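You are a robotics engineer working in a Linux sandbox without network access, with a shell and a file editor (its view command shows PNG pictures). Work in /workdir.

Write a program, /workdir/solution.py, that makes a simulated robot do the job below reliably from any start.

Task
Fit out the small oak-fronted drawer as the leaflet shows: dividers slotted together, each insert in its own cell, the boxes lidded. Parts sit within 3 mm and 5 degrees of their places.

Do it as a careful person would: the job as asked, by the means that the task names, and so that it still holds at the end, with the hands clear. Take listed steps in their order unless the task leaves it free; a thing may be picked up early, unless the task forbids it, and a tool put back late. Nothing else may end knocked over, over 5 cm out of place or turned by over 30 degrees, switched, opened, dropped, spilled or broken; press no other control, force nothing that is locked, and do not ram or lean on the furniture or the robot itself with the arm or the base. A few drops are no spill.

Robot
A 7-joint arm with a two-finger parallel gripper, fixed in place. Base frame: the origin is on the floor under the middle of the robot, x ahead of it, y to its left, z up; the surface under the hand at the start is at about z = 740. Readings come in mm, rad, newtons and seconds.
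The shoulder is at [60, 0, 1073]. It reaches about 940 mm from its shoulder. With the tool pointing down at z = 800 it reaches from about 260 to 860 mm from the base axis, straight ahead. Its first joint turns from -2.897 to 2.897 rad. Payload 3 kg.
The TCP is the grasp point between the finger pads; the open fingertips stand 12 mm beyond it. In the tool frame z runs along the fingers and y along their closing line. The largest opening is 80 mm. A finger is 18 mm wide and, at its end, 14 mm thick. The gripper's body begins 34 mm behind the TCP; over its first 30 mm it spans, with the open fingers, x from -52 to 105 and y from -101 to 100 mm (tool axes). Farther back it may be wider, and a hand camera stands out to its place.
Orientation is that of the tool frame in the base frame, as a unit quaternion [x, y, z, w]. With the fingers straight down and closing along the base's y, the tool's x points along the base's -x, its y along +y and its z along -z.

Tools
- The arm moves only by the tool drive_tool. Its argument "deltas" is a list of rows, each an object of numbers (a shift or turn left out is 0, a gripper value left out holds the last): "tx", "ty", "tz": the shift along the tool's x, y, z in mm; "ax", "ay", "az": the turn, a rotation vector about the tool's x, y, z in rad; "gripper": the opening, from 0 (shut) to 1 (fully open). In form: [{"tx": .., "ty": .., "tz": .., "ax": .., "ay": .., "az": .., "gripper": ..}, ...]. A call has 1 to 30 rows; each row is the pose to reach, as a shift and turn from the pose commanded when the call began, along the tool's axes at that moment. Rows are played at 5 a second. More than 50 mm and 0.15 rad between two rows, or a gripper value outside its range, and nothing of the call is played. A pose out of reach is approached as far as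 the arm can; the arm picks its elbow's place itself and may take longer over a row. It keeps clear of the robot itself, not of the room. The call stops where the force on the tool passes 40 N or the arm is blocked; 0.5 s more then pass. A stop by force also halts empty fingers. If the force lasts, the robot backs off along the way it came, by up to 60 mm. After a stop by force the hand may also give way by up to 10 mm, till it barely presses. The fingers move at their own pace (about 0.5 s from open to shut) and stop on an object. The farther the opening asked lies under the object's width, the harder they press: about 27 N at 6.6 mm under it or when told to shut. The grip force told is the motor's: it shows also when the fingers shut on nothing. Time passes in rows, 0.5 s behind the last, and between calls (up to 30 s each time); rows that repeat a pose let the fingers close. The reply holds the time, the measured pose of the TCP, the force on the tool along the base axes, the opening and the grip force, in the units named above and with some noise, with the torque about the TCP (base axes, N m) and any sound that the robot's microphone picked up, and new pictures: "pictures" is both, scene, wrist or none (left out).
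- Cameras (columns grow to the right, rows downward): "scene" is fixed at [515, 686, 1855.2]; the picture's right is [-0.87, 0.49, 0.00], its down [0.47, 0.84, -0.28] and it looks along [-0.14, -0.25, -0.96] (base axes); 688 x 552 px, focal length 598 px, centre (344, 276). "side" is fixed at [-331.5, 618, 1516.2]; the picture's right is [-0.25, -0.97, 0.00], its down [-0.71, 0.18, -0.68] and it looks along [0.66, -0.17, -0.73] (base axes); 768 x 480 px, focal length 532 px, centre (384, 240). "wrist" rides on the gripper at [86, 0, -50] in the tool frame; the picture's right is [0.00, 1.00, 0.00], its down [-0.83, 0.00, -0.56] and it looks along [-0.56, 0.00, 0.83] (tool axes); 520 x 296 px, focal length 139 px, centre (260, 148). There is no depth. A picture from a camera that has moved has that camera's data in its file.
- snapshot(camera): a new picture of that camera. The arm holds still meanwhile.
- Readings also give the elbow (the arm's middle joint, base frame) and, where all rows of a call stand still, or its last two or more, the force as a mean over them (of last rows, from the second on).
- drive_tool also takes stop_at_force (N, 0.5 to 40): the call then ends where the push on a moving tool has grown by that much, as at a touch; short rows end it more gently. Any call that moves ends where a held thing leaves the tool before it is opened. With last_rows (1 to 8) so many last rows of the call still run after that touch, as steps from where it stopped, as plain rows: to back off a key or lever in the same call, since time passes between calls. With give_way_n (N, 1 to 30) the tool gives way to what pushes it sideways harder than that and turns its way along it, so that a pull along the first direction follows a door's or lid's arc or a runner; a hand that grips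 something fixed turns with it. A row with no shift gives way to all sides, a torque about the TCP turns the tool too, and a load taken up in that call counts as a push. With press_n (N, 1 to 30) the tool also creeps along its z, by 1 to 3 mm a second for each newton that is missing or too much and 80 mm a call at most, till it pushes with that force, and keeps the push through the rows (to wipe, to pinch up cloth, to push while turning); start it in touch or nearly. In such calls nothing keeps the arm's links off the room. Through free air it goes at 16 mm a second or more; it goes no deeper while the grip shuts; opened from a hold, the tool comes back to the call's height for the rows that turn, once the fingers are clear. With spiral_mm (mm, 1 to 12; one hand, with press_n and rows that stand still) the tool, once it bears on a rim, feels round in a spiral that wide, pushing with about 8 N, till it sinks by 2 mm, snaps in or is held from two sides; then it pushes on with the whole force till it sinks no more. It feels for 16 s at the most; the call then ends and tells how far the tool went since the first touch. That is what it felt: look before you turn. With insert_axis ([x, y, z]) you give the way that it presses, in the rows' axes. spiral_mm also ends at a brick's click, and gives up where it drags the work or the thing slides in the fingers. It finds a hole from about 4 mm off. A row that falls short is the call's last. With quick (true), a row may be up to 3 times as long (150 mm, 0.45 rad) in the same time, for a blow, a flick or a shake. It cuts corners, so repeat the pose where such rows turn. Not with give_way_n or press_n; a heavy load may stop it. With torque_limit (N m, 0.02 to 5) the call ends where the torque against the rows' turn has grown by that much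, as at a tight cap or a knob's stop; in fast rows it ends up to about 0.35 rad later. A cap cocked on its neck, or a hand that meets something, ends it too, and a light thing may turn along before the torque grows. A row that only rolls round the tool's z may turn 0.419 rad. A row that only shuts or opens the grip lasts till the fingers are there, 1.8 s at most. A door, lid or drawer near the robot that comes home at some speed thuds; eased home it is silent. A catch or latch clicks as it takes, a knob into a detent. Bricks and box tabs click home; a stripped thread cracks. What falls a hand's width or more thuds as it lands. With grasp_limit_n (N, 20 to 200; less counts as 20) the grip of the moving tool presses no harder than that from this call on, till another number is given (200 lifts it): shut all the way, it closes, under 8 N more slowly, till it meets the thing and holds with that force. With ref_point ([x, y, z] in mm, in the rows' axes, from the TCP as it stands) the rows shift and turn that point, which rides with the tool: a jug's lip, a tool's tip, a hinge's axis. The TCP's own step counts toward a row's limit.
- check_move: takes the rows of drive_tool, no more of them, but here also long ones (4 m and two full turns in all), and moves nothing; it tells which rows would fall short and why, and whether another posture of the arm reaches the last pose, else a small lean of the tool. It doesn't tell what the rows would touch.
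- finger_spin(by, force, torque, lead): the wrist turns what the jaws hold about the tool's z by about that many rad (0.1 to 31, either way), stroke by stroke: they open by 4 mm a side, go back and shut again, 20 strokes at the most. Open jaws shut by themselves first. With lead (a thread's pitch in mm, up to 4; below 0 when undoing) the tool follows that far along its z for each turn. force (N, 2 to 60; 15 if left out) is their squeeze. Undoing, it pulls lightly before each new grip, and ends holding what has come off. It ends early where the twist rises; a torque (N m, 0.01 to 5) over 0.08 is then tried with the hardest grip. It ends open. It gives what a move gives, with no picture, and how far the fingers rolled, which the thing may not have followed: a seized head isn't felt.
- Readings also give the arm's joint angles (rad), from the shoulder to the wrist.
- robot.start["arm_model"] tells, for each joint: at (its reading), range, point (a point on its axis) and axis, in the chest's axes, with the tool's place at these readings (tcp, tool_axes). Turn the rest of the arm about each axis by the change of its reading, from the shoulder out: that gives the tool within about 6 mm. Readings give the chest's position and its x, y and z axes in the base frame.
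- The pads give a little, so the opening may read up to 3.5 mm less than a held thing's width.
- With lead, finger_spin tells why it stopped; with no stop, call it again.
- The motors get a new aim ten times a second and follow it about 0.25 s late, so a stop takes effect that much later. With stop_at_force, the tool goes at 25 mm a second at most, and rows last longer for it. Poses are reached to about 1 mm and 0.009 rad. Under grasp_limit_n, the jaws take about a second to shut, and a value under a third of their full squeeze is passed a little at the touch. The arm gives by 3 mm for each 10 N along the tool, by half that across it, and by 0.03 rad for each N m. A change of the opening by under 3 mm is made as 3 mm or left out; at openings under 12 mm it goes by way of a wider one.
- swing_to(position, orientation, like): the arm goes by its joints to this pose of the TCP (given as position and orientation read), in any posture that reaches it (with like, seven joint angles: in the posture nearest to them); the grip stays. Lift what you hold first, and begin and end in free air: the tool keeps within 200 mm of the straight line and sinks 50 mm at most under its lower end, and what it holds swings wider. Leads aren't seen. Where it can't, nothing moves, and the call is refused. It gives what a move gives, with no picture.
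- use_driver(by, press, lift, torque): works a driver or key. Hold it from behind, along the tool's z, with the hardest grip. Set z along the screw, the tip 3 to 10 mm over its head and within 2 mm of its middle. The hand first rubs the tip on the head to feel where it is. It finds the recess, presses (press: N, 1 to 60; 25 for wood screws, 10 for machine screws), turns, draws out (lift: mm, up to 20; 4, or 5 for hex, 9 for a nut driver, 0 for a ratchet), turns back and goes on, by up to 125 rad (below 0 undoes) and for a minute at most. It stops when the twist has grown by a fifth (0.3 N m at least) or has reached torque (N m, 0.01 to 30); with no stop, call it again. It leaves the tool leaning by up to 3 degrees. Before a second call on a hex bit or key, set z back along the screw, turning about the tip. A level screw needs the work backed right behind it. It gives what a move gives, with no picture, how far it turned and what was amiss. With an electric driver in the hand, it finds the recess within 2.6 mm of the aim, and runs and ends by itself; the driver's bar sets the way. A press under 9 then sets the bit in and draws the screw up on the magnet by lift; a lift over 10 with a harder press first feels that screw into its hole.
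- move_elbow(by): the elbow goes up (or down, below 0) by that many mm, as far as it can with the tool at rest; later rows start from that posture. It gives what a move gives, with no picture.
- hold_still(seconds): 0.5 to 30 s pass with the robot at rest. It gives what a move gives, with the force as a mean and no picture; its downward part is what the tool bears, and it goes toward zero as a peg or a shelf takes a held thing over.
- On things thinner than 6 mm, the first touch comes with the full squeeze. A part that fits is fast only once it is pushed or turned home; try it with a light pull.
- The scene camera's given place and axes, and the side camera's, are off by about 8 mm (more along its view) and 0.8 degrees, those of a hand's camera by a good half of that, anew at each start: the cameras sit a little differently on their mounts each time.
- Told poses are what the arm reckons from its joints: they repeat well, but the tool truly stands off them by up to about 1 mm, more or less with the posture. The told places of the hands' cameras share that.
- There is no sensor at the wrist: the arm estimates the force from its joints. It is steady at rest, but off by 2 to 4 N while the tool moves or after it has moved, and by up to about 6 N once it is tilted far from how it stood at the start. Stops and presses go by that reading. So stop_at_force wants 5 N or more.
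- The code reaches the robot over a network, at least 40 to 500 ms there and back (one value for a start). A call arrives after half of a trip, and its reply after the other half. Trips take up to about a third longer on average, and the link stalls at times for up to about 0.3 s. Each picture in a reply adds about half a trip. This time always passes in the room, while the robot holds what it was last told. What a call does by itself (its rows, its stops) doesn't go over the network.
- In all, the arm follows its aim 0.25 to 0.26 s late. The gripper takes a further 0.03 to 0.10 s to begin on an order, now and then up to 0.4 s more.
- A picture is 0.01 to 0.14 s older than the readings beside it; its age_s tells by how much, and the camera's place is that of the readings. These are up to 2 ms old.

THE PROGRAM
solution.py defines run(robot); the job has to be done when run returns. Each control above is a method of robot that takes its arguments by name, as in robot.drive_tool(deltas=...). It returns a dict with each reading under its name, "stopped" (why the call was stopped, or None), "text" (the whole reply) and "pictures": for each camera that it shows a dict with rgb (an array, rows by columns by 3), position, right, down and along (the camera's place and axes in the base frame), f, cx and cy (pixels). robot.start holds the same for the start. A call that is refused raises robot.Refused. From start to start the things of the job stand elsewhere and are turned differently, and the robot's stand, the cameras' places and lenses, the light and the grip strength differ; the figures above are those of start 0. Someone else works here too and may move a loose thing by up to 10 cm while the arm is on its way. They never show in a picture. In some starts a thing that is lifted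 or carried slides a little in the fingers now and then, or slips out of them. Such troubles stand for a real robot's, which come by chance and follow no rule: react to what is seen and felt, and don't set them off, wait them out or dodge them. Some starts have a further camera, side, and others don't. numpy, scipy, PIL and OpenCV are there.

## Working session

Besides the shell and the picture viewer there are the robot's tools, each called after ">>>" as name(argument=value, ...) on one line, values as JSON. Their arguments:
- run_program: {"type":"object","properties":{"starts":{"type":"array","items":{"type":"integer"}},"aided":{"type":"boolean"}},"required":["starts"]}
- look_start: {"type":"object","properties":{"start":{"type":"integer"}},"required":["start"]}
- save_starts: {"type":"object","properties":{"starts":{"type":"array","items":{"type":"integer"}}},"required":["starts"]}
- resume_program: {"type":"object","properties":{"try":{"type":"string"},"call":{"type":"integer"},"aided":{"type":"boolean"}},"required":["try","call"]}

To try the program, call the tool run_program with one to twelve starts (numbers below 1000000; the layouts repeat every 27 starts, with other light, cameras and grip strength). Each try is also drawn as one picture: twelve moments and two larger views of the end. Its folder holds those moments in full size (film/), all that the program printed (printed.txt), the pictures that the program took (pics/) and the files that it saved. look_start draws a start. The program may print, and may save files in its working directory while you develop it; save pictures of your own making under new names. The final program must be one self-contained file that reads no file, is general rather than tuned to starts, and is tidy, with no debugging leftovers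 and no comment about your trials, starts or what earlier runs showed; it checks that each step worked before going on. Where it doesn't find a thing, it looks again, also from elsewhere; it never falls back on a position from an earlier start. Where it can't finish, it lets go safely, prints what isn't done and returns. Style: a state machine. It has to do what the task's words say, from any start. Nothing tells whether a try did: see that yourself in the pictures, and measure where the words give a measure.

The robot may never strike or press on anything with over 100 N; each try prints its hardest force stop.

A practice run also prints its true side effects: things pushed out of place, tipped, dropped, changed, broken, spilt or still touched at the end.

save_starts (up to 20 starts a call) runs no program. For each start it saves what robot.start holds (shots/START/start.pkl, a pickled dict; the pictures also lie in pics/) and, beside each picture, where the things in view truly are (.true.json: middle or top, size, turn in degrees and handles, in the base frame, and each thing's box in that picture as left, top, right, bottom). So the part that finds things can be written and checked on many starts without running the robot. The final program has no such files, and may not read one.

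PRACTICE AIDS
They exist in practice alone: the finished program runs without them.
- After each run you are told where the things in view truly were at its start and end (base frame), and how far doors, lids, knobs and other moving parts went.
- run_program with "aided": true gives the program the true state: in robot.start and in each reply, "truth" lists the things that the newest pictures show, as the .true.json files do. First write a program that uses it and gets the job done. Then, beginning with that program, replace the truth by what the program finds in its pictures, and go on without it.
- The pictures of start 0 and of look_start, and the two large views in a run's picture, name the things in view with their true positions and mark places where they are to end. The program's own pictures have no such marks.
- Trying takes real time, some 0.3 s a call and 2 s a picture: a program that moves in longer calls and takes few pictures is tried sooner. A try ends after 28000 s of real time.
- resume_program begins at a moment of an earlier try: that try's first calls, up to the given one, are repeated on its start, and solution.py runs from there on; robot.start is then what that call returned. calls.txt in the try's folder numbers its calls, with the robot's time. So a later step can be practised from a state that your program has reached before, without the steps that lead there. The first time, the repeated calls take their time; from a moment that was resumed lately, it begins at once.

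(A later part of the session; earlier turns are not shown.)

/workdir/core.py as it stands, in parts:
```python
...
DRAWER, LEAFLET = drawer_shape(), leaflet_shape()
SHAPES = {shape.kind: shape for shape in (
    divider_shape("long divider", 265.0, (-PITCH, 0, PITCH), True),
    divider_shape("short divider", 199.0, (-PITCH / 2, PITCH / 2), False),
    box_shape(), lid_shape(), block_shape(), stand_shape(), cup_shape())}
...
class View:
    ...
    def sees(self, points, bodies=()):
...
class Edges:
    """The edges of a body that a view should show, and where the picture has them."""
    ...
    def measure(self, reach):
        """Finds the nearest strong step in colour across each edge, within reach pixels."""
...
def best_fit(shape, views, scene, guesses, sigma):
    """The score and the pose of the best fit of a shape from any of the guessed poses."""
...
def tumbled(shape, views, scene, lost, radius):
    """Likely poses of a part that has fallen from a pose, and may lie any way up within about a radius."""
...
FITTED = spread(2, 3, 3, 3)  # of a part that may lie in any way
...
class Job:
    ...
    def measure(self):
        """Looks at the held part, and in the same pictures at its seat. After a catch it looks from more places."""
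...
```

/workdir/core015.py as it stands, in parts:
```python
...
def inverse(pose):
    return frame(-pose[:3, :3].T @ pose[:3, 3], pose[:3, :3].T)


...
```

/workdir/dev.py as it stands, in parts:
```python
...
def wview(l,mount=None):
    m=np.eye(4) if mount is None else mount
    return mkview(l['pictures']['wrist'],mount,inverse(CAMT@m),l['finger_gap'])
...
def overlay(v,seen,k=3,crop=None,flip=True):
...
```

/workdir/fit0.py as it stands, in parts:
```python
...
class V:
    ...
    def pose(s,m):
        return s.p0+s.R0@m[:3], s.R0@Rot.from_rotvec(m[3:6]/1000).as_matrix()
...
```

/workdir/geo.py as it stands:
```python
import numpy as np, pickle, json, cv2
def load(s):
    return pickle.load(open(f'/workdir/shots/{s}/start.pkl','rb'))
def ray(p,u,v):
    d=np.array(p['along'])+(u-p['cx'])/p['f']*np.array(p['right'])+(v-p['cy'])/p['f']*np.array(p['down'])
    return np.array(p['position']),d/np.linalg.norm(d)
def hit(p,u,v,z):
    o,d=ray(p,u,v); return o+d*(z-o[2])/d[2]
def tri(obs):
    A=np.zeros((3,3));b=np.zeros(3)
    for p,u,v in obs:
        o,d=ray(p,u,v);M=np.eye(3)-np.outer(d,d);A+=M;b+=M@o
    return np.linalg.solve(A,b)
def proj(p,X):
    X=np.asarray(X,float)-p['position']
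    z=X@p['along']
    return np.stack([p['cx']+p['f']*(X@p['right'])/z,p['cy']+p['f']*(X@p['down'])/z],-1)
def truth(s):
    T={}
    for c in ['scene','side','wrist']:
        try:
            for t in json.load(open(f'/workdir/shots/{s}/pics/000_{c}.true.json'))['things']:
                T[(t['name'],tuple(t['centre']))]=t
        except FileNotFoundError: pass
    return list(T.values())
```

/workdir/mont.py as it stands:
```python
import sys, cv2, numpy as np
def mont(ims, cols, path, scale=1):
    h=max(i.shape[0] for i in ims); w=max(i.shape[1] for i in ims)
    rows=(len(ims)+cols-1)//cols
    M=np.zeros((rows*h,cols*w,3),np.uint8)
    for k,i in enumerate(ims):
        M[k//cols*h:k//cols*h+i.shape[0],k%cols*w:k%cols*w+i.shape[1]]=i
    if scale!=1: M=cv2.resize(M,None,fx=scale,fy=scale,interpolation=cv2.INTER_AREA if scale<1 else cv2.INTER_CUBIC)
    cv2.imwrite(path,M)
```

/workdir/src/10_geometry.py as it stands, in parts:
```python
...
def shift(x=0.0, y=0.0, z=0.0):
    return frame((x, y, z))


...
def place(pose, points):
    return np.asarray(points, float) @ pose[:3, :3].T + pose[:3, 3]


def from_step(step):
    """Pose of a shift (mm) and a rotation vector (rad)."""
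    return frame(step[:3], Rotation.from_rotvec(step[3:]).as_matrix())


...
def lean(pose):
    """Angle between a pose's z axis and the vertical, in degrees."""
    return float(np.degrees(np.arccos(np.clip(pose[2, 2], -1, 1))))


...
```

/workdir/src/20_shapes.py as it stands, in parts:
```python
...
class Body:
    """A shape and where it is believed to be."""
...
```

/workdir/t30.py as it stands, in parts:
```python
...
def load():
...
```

```bash
cd /workdir && sed -n 330,620p src/70_job.py; cat devrun.py devlog.py lg.sh
```

```text
    def approach(self):
        """Goes above the part and looks at it and its neighbours again, as they may have been moved."""
        part, hand = self.part, self.part.pose @ self.plan.take
        if not self.travel(shift(*75 * way_out(hand)) @ hand, opening=80, pictures="wrist"):
            self.barred.append(hand)
            return self.choose
        view, scene, moved = self.arm.view(), self.scene, False
        for body in sorted(self.loose, key=lambda body: gap_to(body.pose, part.pose)):
            before = body.pose
            in_sight = view.sees(place(before, body.shape.edges[:, :3]), scene).mean()
            if body.fallen or body is not part and (gap_to(before, part.pose) > 220 or in_sight < 0.3):
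                continue
            score = refine(body, [view], scene, spread(3, 0, 0, 3), (6, 4, 2.5, 1.5), loose=False)
            if body is part or score < 0.5: dbg("approach", body.kind, body is part, score, in_sight, to_step(inverse(before) @ body.pose) * MRAD)  #DEV
            if score < (0.55 if body is part else 0.3):
                show("moved", view, [Edges(view, body, scene).measure(2)])  #DEV
                found = find(body.shape, [view], self.others(body), before[:3, 3], 130, foot=before[2, 3],
                             enough=max(score + 0.1, 0.4))
                dbg("refind", [(b.score, to_step(inverse(before) @ b.pose)) for b in found])  #DEV
                if found or score < 0.3:
                    body.pose = found[0].pose if found else before
                if body is part and not found and score < 0.3:
                    return self.survey
            moved |= gap_to(before, body.pose) > 6 or np.linalg.norm(to_step(inverse(before) @ body.pose)[3:]) > 0.15
        return self.choose if moved else self.grasp

    def grasp(self):
        """Lowers the open fingers round the part, makes sure that it is there, and takes it."""
        arm, part, plan = self.arm, self.part, self.plan
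        hand, fallen = part.pose @ plan.take, part.fallen
        self.barred.append(hand)
        if (not arm.move(shift(*70 * way_out(hand)) @ hand, opening=plan.opening)
                or self.feel(hand[:3, 3] - arm.pose[:3, 3], 10, step=10) > 3):
            return self.back_off
        for look in range(4):
            view = arm.view()
            sigma, reaches = (spread(0.7, 0.5, 0.3, 0.3), (3, 2)) if fallen else (spread(2, 0.7, 0, 2), (6, 4, 2.5, 1.5))
            score = refine(part, [view], self.scene, sigma, reaches, loose=False)
            error = to_step(inverse(view.hand) @ part.pose @ plan.take)
            show("grasp", view, [Edges(view, part, self.scene).measure(1.5)])  #DEV
            dbg("grasp", score, error * MRAD)  #DEV
            if score < 0.15 and not fallen or np.abs(error[:3]).max() > (12 if look < 3 else 3):
                return self.back_off
            if np.abs(error[:3]).max() < 1.5 or look == 3:
                break
            arm.move(arm.pose @ shift(*error[:3]), stop_at_force=10, pictures="wrist")
        arm.grip(0)
        dbg("gap", arm.gap, arm.force, arm.reply["grip_force"])  #DEV
        if not self.holding():
            arm.grip(max(plan.opening, arm.gap + 9))
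            return self.back_off
        self.barred.pop()
        # Closing fingers centre the part, and square it unless it is round where they meet it.
        error *= (1, 0, 1, 1, 1, 1) if plan.grip.yaw_step < 90 else (1, 0, 1, 0, 1, 0)
        self.held, self.origin, self.bias = from_step(error) @ inverse(plan.hold), (part.pose, arm.pose), np.eye(4)
        self.catches, self.levelled, self.felt = 0, False, False
        if not fallen:
            self.homes[part.kind] = part.pose
        return self.carry

    def back_off(self):
        """Rises from a grasp that has failed, to look anew."""
        self.rise()
        if not self.part.fallen:
            return self.survey
        self.lost = self.part
        return self.search

    def carry(self):
        """Lifts the part and brings it over its place."""
        arm, plan = self.arm, self.plan
        if plan.spot is None:
            target = self.hand_over_seat(HOVER)
        else:
            target = shift(z=40) @ plan.spot @ turn("z", plan.twist) @ inverse(self.held)
        arrived = arm.move(shift(z=24) @ arm.pose, step=8) and self.travel(target, step=30, pictures="wrist")
        if not self.holding():
            return self.recover
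        if not arrived:
            return self.put_back
        return self.measure if plan.spot is None else self.set_aside

    def set_aside(self):
        """Sets the part down on the free spot below it."""
        arm, spot = self.arm, self.plan.spot @ turn("z", self.plan.twist)
        if not self.plan.grip.face:
            self.look_in_hand([arm.view()])
        hand = spot @ inverse(self.held)
        arm.move(shift(z=35) @ hand)
        left = self.lower(hand[2, 3] - 1, 8)
        if not self.holding():
            return self.recover
        if left > 10:
            return self.put_back
        self.let_go()
        self.part.pose = spot
        if not self.part.fallen:
            return self.choose
        self.lost = self.part
        return self.search

    def put_back(self):
        """Returns the part to where it was taken, or a fallen one to where it stood, to try another grasp."""
        part, spots = self.part, [self.origin[0]]
        if part.fallen and self.plan.spot is None:
            spots = [self.homes[part.kind] @ turn("z", twist) for twist in part.shape.twists]
        self.barred.append(self.origin[1])
        part.pose = min(spots, key=lambda spot: strain(spot @ inverse(self.held)))
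        hand = part.pose @ inverse(self.held)
        self.travel(shift(z=40) @ hand, step=30)
        if self.holding():
            self.lower(hand[2, 3] - 1, 8)
        if not self.holding():
            return self.recover
        self.let_go()
        return self.choose

    def recover(self):
        """Rises from where the part has slipped out of the fingers."""
        self.lost = self.part
        self.lost.pose = self.arm.pose @ self.held
        dbg("SLIP", self.part.kind, self.lost.pose[:3, 3] - self.origin[0][:3, 3], place(inverse(self.drawer.pose), self.lost.pose[:3, 3]))  #DEV
        self.rise()
        return self.search

    def search(self):
        """Looks from all round at where the lost part was, and finds it however it lies."""
        part, last = self.lost, self.lost.pose
        point = np.r_[place(last, part.shape.middle)[:2], TABLE + 35]
        self.loose = [body for body in self.loose if body is not part]
        for distance, radius in ((200, 30), (300, 110)):
            views = [self.look_at(point, distance, (yaw, yaw + 20, yaw - 20), (-12, 0, 12, 30))
                     for yaw in (-75, -20, 40, 100, 165)]
            views = [view for view in views if view]
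            if not views:
                continue
            if gap_to(last, self.drawer.pose) < 200:
                self.sight(views)
            dump(self, views, part, last)  #DEV
            guesses = [self.origin[0], last, *tumbled(part.shape, views, self.scene, last, radius)]
            if part.kind != self.slot.kind:
                part.score, part.pose = best_fit(part.shape, views, self.scene, guesses, FITTED)
            elif self.sits(self.slot, part, views, guesses) and (self.felt or part.score > 0.4):
                self.lost = None
                return self.tick_off(part)
            dbg("SEARCH", len(views), part.score, place(part.pose, part.shape.middle), "lean", lean(part.pose), place(inverse(self.drawer.pose), place(part.pose, part.shape.middle)))  #DEV
            if part.score > 0.4:
                if not part.fallen:
                    part.pose = flat(*part.pose[:3, 3], heading(part.pose[:3, 0]))
                self.loose.append(part)
                self.lost, self.felt = None, False
                return self.choose
        part.pose = last
        return self.survey

    def measure(self):
        """Looks at the held part, and in the same pictures at its seat. After a catch it looks from more places."""
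        arm, hover, views = self.arm, self.hand_over_seat(HOVER), []
        divider = "divider" in self.part.kind
        level = turn("z", hand_yaw(hover) + 180)
        hands = [shift(*place(level, (*offset, 0))) @ hover for offset in HOVERS if self.catches and not divider]
        for hand in [hand for hand in hands if self.room([hand]) >= 15][:2] + [hover]:
            arrived = gap_to(arm.pose, hand) < 3 or self.travel(hand, step=30, pictures="wrist")
            if not self.holding():
                return self.recover
            views.append(arm.view())
        if not arrived:
            return self.put_back
        tip = self.look_in_hand(views)
        below = self.box_under(self.slot)
        if below:
            below.part.pose = self.seat_of(below)
        self.sight(views, [below.part] if below else [])
        doubtful = abs(tip) > 0.03 or self.part.fallen or self.catches > 1
        return self.level if divider and doubtful and not self.levelled else self.insert

    def level(self):
        """Stands a divider on the oak front or a side wall within the loosened fingers, and grips it anew."""
        arm, slot = self.arm, self.slot.pose
        if self.part.kind == "long divider":
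            rest = shift(0, OAK_MIDDLE, OAK_TOP)
        else:
            rest = flat(np.copysign(HALF_WIDTH + WALL / 2 + 1, slot[0, 3] - 1), 6, WALL_TOP, 90)
        hand = inverse(self.bias) @ self.drawer.pose @ rest @ turn("z", self.plan.twist) @ inverse(self.held)
        over = shift(z=60) @ hand
        arrived = arm.move(shift(z=max(over[2, 3] - arm.pose[2, 3], 0)) @ arm.pose, over, shift(z=35) @ hand, step=30)
        left = self.lower(hand[2, 3], 12) if arrived else np.inf
        dbg("LEVEL", left, arm.force)  #DEV
        if self.holding() and left < 16:
            arm.grip(arm.gap + 7)
            arm.move(hand, step=5, stop_at_force=12)
            arm.grip(0)
            self.held = inverse(shift(z=arm.pose[2, 3] - hand[2, 3]) @ hand) @ hand @ self.held
        self.levelled = True
        if self.holding():
            arm.move(shift(z=20) @ arm.pose, step=10)
        return self.measure if self.holding() else self.recover

    def insert(self):
        """Lowers the part to its seat by touch. If it catches on the way, it is lifted and measured again."""
        arm, kind, grip = self.arm, self.slot.kind, self.plan.grip
        top = self.hand_over_seat(7, *NUDGES[self.catches])
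        seat = self.hand_over_seat(self.slot.pose[2, 3] - WALL_TOP)
        drop = least_drop(self.bias @ seat, grip, hull_of(self.others(self.part)), grip.drop)
        drop = grip.drop if drop is None else drop
        caught = not arm.move(shift(z=15) @ top, top, step=12, stop_at_force=12)
        if not caught:
            self.settle(top)
            dbg("top", self.catches, to_step(inverse(top) @ arm.pose) * MRAD)  #DEV
        if not caught and "divider" in kind:
            # An end that hangs on a wall takes little force, but tips the divider in the fingers.
            caught = self.lower(top[2, 3] - 19, 7, step=2.5, pushes=1) > 2.5
            tip = divider_in_hand(self.part.shape, self.held, [arm.view()])[1] if self.holding() else 0.0
            if abs(tip) > 0.05:
                caught, self.held = True, self.held @ shift(x=-0.6 * np.sign(tip))
        if not caught:
            press = 0 if drop else 2
            left = self.lower(seat[2, 3] + drop - press, 6) - press
            caught = left > (1.6 + 0.15 * self.catches if kind == "lid" else 8)
            dbg("insert", left, "drop", drop, arm.force, arm.gap)  #DEV
        if not self.holding():
            return self.recover
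        if not caught:
            self.felt = True
            self.let_go()
            return self.check
        dbg("CAUGHT", kind, self.catches, top[2, 3] - arm.pose[2, 3])  #DEV
        self.catches, self.levelled = self.catches + 1, False
        arm.move(shift(z=20) @ top, step=10)
        if not self.holding():
            return self.recover
        return self.measure if self.catches < len(NUDGES) else self.put_back

    def check(self):
        """Makes sure in two pictures that the part sits in its place."""
        part, slot, views = self.part, self.slot, [self.arm.view()]
        seat = part.pose = self.seat_of(slot)
        aside = wrist_turn(self.arm.pose) + np.array((70, -70, 110, -110, 0))
        views += filter(None, [self.look_at(place(seat, (0, 0, part.shape.level)), 150, aside, (0, -12, 12))])
        self.sight(views)
        if self.sits(slot, part, views) and (part.score > 0.45 or slot.kind != "lid" and "divider" not in slot.kind):
            self.loose.remove(part)
            return self.tick_off(part)
        self.lost, part.pose = part, seat
        return self.search

    def tick_off(self, part):
        self.slot.part = part
        print(f"Placed the {self.slot}.")
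        return self.choose

    def inspect(self):
        """Looks over the finished drawer, and takes up again what is out of its place."""
        views = [self.look_at(place(self.drawer.pose, (x, 0, 60)), 200, yaws, (0, -12, 12))
                 for x, yaws in ((-50, (-40, 0)), (50, (60, 0)))]
        views = [view for view in views if view]
        if views:
            self.sight(views)
        for slot in self.slots:
            if views and "divider" not in slot.kind and slot.kind != "box" and slot.tries <= 3:
                if not self.sits(slot, slot.part, views):
                    self.slot, self.lost, slot.part = slot, slot.part, None
                    slot.tries += 1
                    return self.search
        return self.finish

    def give_up(self):
        """Sets down what is in the fingers."""
        if self.held is not None:
            self.put_back()
        return self.finish

    def finish(self):
        """Leaves the hand clear of everything."""
        self.arm.move(shift(z=max(TABLE + 230 - self.arm.pose[2, 3], 0)) @ self.arm.pose)
        return None


def run(robot):
    Job(robot).run()
import pickle, time, traceback, devlog, core, numpy as np, os, json
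CFG=json.load(open('/workdir/devcfg.json'))
class Cap(BaseException): pass
class Rec:
    def __init__(s,r):
        s.r=r; s.start=r.start; s.Refused=r.Refused; s.log=[('start',{},dict(r.start))]; s.job=None; s.drops=0; s.origin=None
        s.rng=np.random.default_rng(int(r.start['pictures']['wrist']['rgb'].sum())+CFG.get('seed',0))
    def call(s,n,k):
        out=getattr(s.r,n)(**k); s.log.append((n,k,dict(out)))
        if len(s.log)>CFG['cap']: raise Cap()
        if out.get('stopped') and 'as much as was asked' not in out['stopped'] or 'out of reach' in out.get('text','') and n!='move_elbow' or 'sound' in out.get('text',''): devlog.dbg('!! call',len(s.log)-1,out['stopped'],[l for l in out['text'].split('\n') if 'reach' in l or 'sound' in l],out['position'],out['finger_gap'])
        return out
    def __getattr__(s,n):
        def f(**k):
            j=s.job
            # practice only (aided tries): let a part fall on the way, to exercise the recovery
            if 'truth' in s.start and CFG.get('drop') and n=='drive_tool' and j.held is not None and len(k['deltas'])>7 and 'stop_at_force' not in k and s.origin is not j.origin:
                s.origin=j.origin
                if not j.part.fallen and j.slot.tries==1 and s.rng.random()<CFG['drop'].get(j.part.kind,0):
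                    rows=k['deltas']; c=int(s.rng.integers(1,len(rows))); g=min((j.arm.gap+9)/80,1)
                    rows=[dict(r) for r in rows[:c+2]]
                    for r in rows[c:]: r['gripper']=g
                    s.call(n,dict(deltas=rows)); out=dict(s.call(n,dict(deltas=[{'gripper':0.}]*3))); out['stopped']='dev drop'; devlog.dbg('DEVDROP',j.part.kind,c,len(k['deltas']))
                    return out
            return s.call(n,k)
        return f
def run(robot,cls=None):
    devlog.ON[0]=True; r=Rec(robot); t=time.process_time(); core.REC=r
    core.print=lambda *a: (devlog.dbg('PRINT',*a), None if a[0].startswith('Placed') else print(*[str(x)[:70] for x in a]))
    try: r.job=job=(cls or core.Job)(r); job.run()
    except Cap: print('CAP')
    except Exception: print(traceback.format_exc()[-700:])
    finally:
        pickle.dump(r.log,open('log.pkl','wb')); print('cpu',round(time.process_time()-t),'calls',len(r.log))
import numpy as np, cv2, os
np.set_printoptions(precision=2,suppress=True,linewidth=200,legacy='1.25')
MRAD=np.array([1,1,1,1e3,1e3,1e3]); N=[0]; ON=[False]
def dbg(*a):
    if ON[0]:
        with open('dbg.txt','a') as f: print(*[round(float(x),2) if isinstance(x,(float,np.floating)) else x for x in a],file=f)
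def show(tag,v,seen,k=2):
    if not ON[0]: return
    im=cv2.resize(v.rgb[...,::-1].copy(),None,fx=k,fy=k,interpolation=cv2.INTER_CUBIC)
    for e in seen:
        if e.view is not v or not len(e.points): continue
        for a,m,c in zip(e.pixels(e.points),e.misses(),e.contrast):
            cv2.circle(im,tuple(np.clip((a+.5)*k-.5,-9,9999).round().astype(int).tolist()),1,(255,128,0) if c<.04 else (0,255,0) if abs(m)<.6 else (0,0,255),-1)
    N[0]+=1; cv2.imwrite(f'ov{N[0]:03d}_{tag}.jpg',im[::-1,::-1]); dbg('  pic',N[0])
def dump(job,views,part,last):
    if not ON[0]: return
    import pickle
    N[0]+=1; V=[dict(rgb=v.rgb,pose=v.pose,hic=v.hand_in_camera,f=v.focal,c=v.centre) for v in views]
    pickle.dump(dict(views=V,kind=part.kind,last=last,scene=[(b.kind,b.pose) for b in job.scene],origin=job.origin[0],homes=job.homes,seat=job.seat_of(job.slot),nloose=len(job.loose),truth=job.arm.reply.get('truth')),open(f'search{N[0]:03d}.pkl','wb')); dbg('  dump',N[0])
#!/bin/sh
# lg.sh run from count [width]
grep -v "pic \|settle\|^sight\|^STATE \(approach\|grasp\|carry\|measure\|insert\|check\)" runs/$1/dbg.txt | awk -v f="$2" 'BEGIN{n=0} {n++; if(n>=f) print n": "$0}' | head -$3 | cut -c1-${4:-150}
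```

```bash
cd /workdir && cat dev.py | head -80; ls runs | tail -15; ls runs/018_*108* | head -30; cat t41.py | head -40
```

```text
import pickle, numpy as np, cv2
from core import *
from mont import mont
np.set_printoptions(precision=2,suppress=True,linewidth=200)
CAMT=frame([86.2,0,-51],Rotation.from_rotvec([-0.468,-0.468,1.520]).as_matrix())
def toolpose(l): return frame(l['position'],Rotation.from_quat(l['orientation']).as_matrix())
def wview(l,mount=None):
    m=np.eye(4) if mount is None else mount
    return mkview(l['pictures']['wrist'],mount,inverse(CAMT@m),l['finger_gap'])
def mkview(p,m,hic,gap):
    v=View(p,m); v.hand_in_camera=hic; v.riders=[(np.eye(4),grown(hand_boxes(gap)[:7],[2]*6+[0]))]; return v
def overlay(v,seen,k=3,crop=None,flip=True):
    im=cv2.resize(v.rgb[...,::-1].copy(),None,fx=k,fy=k,interpolation=cv2.INTER_CUBIC); allp=[]
    for e in seen:
        if e.view is not v or not len(e.points): continue
        uv=e.pixels(e.points); allp.append(uv)
        for a,m,c in zip(uv,e.misses(),e.contrast):
            col=(255,128,0) if c<.04 else (0,255,0) if abs(m)<.5 else (0,0,255)
            cv2.circle(im,tuple(((a+.5)*k-.5).round().astype(int)),1,col,-1)
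    if crop:
        c=np.vstack(allp) if allp else np.array([[260,148.]]); c=(c.min(0)+c.max(0))/2
        c=np.clip((c*k).astype(int),crop,np.array(im.shape[1::-1])-crop); im=im[c[1]-crop:c[1]+crop,c[0]-crop:c[0]+crop]
    return im[::-1,::-1] if flip else im
def kind_of(n):
    for k in SHAPES:
        if n.endswith(k): return k
def true_bodies(T):
    out=[]
    for t in T:
        k=kind_of(t['name'])
        if k: out.append(Body(SHAPES[k],flat(*t['centre'][:2],746 if 'divider' in k else 740,t['yaw'])))
    return out
def true_drawer(B):
    d=[b for b in B if 'divider' in b.kind]; c=np.mean([b.pose[:3,3] for b in d],0); y=heading(d[0].pose[:3,0])%180
    if y>170:y-=180
    return Body(DRAWER,flat(c[0],c[1],740,y-90)@shift(305,9))
017_start42
017_start43
017_start48
017_start50
017_start53
018_start108
018_start111
018_start116
018_start118
018_start121
018_start123
018_start124
018_start127
018_start128
018_start131
calls.txt
dbg.txt
film
film.png
log.pkl
ov001_grasp.jpg
ov002_hand.jpg
ov003_hand.jpg
ov004_hand.jpg
ov005_sight.jpg
ov006_hand.jpg
ov007_sight.jpg
ov008_sits.jpg
ov009_grasp.jpg
ov010_hand.jpg
ov011_hand.jpg
ov012_hand.jpg
ov013_sight.jpg
ov014_hand.jpg
ov015_sight.jpg
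ov016_sits.jpg
ov017_grasp.jpg
ov018_grasp.jpg
ov019_hand.jpg
ov020_hand.jpg
ov021_hand.jpg
ov022_sight.jpg
ov023_hand.jpg
ov024_sight.jpg
ov025_sits.jpg
from dev import *
import geo,time
L=pickle.load(open('runs/018_start127/log.pkl','rb'))
V=[wview(L[i][2]) for i in range(2,7)]
t=time.time(); s,m,p=find_mount(V,Body(DRAWER,flat(351.26,499.12,740,-44.7))); print(s,to_step(m)*MRAD,to_step(p)*MRAD,time.time()-t)
for s in (0,2,5,7,10,25):
    B=true_bodies(geo.truth(s)); D=true_drawer(B); S=leaflet_steps()
    for slot in (S[0],S[2]):
        part=[b for b in B if b.kind==slot.kind][0]; home=part.pose
        part.pose=D.pose@shift(-230,-170,3)@turn('x',90)
        t=time.time(); p=plan_step(slot.kind,D.pose@slot.pose,B,[D]+B,[],{slot.kind:home})
        if p.part is not part: print(s,'none'); part.pose=home; continue
        print(s,slot.kind[:5],p.grip[3:6],p.grip.face,place(inverse(D.pose),p.spot[:3,3]),round(time.time()-t,1),end=' -> ')
        part.pose=p.spot@turn('z',p.twist); p=plan_step(slot.kind,D.pose@slot.pose,B,[D]+B,[],{slot.kind:home})
        h=part.pose@p.take; print(p.part is part,p.grip[3:6],'aside'*(p.spot is not None),'open %.0f lean %.0f tilt %.0f turn %.0f margin %.0f'%(p.opening,180-lean(h),180-lean(p.hold),wrist_turn(h),reach_margin(h)))
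        part.pose=home
```

```bash
cd /workdir && grep -n "mount\|SLIP\|^fixed\|STATE survey\|STATE recover" runs/018_start108/dbg.txt | head -12 | cut -c1-200; grep -n "mount\|SLIP\|^fixed\|STATE survey\|STATE recover" runs/018_start121/dbg.txt | head -8 | cut -c1-200; grep -n "mount\|SLIP\|^fixed\|STATE survey\|STATE recover" runs/018_start118/dbg.txt | head -8 | cut -c1-200
```

```text
3:fixed 1 [('drawer', 0.51, array([362.72, 499.75,  -0.78])), ('leaflet', 0.78, array([518.02, 595.21,  -0.56]))]
5:mount 5 [ 4.34 -1.55 -0.91  0.91 -2.51  7.18] [0.61, 0.63, 0.67, 0.77, 0.78] [ 360.9   502.23  740.      0.      0.   -787.16]
6:STATE survey 28.7 call 6
79:STATE recover 207.3 call 59
80:SLIP short divider [ 0.4  -0.5  23.69] [-328.46  314.3    21.48]
120:STATE recover 278.3 call 88
121:SLIP short divider [ 46.36 -39.03 105.95] [-148.48  138.31  103.46]
122:STATE survey 281.3 call 90
158:STATE survey 470.6 call 128
164:STATE survey 563.7 call 139
170:STATE survey 665.0 call 153
175:STATE survey 789.4 call 166
3:fixed 1 [('drawer', 0.65, array([465.87, 388.81,  -0.78])), ('leaflet', 0.86, array([689.65, 480.87,  -0.68]))]
5:mount 5 [ 4.01  2.5  -0.82 -0.44 -1.91  0.39] [0.74, 0.76, 0.73, 0.76, 0.81] [ 466.61  395.83  740.      0.      0.   -785.44]
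6:STATE survey 26.5 call 6
61:STATE recover 161.0 call 55
62:SLIP long divider [ 275.43 -216.44   59.21] [-0.15 -0.51 55.69]
68:STATE survey 166.9 call 58
76:STATE survey 311.0 call 73
83:STATE survey 419.7 call 87
3:fixed 1 [('drawer', 0.69, array([606.12, -97.13,  -1.56])), ('leaflet', 0.86, array([833.81, -34.46,  -1.5 ]))]
5:mount 5 [-2.13  2.18  3.   -1.2  -0.73  8.7 ] [0.77, 0.73, 0.77, 0.78, 0.84] [  609.93   -99.49   740.       0.       0.   -1569.53]
6:STATE survey 26.6 call 6
63:STATE recover 164.7 call 52
64:SLIP long divider [  42.94 -277.71  107.54] [ -0.01  68.95 104.66]
65:STATE survey 167.4 call 54
73:STATE survey 308.0 call 70
159:STATE survey 492.1 call 140
```

```bash
cd /workdir && cat > t42.py <<'E'
from dev import *
import time,sys
def test(run,mount,dr,rng,kind,lastd):
    L=pickle.load(open(f'runs/{run}/log.pkl','rb')); m=from_step(np.array(mount)/MRAD)
    D=Body(DRAWER,from_step(np.array(dr)/MRAD))
    V=[wview(L[i][2],m) for i in rng if 'wrist' in L[i][2].get('pictures',{})]
    last=D.pose@shift(*lastd); sh=SHAPES[kind]
    V=[v for v in V if v.sees(last[None,:3,3]).all()][:5]
    t=time.time(); G=tumbled(sh,V,[D],last,30); t1=time.time(); s,p=best_fit(sh,V,[D],G,FITTED)
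    print(run,len(V),round(s,2),place(inverse(D.pose)@p,sh.middle),lean(p),round(t1-t,1),round(time.time()-t1,1))
    b=Body(sh,p)
    return [overlay(v,[Edges(v,b,[D]).measure(1.5)],1) for v in V[:3]]
ims=test('018_start121',[4.01,2.5,-.82,-.44,-1.91,.39],[466.61,395.83,740,0,0,-785.44],range(58,73),'long divider',(0,0,55))
ims+=test('018_start118',[-2.13,2.18,3,-1.2,-.73,8.7],[609.93,-99.49,740,0,0,-1569.53],range(54,70),'long divider',(0,69,104))
cv2.imwrite('v/a.png',np.vstack([np.hstack(ims[:3]),np.hstack(ims[3:6])]))
E
rm -f v/a.png; python3 t42.py
```

```text
018_start121 5 0.67 [  0.48 -33.66  27.98] 0.05867471642828213 4.9 0.8
018_start118 5 0.54 [ -9.   -39.32  28.19] 15.923196585907814 4.9 1.3
```

View /workdir/v/a.png

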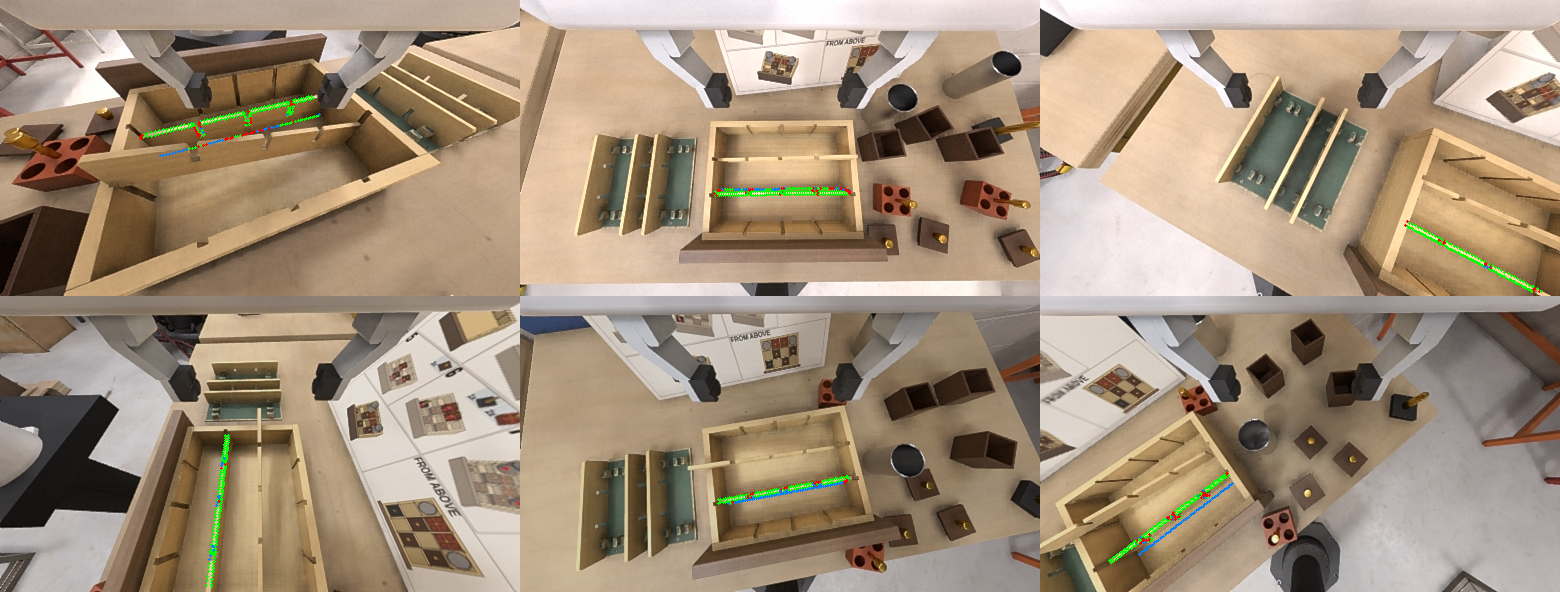

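```bash
cd /workdir && sed -i 's/last=D.pose@shift(\*lastd); sh=SHAPES\[kind\]/last=D.pose@shift(*lastd); sh=SHAPES[kind]; S=[D,Body(sh,D.pose@shift(0,-33,8))]/; s/\[D\],last/S,last/; s/V,\[D\],G/V,S,G/; s/Edges(v,b,\[D\])/Edges(v,b,S)/' t42.py && rm -f v/a.png && python3 t42.py
```

```text
018_start121 5 0.7 [ 0.51 32.28 53.86] 11.716966295303003 5.1 1.2
018_start118 5 0.7 [-22.72  31.4   58.37] 14.054662989743862 5.1 1.3
```

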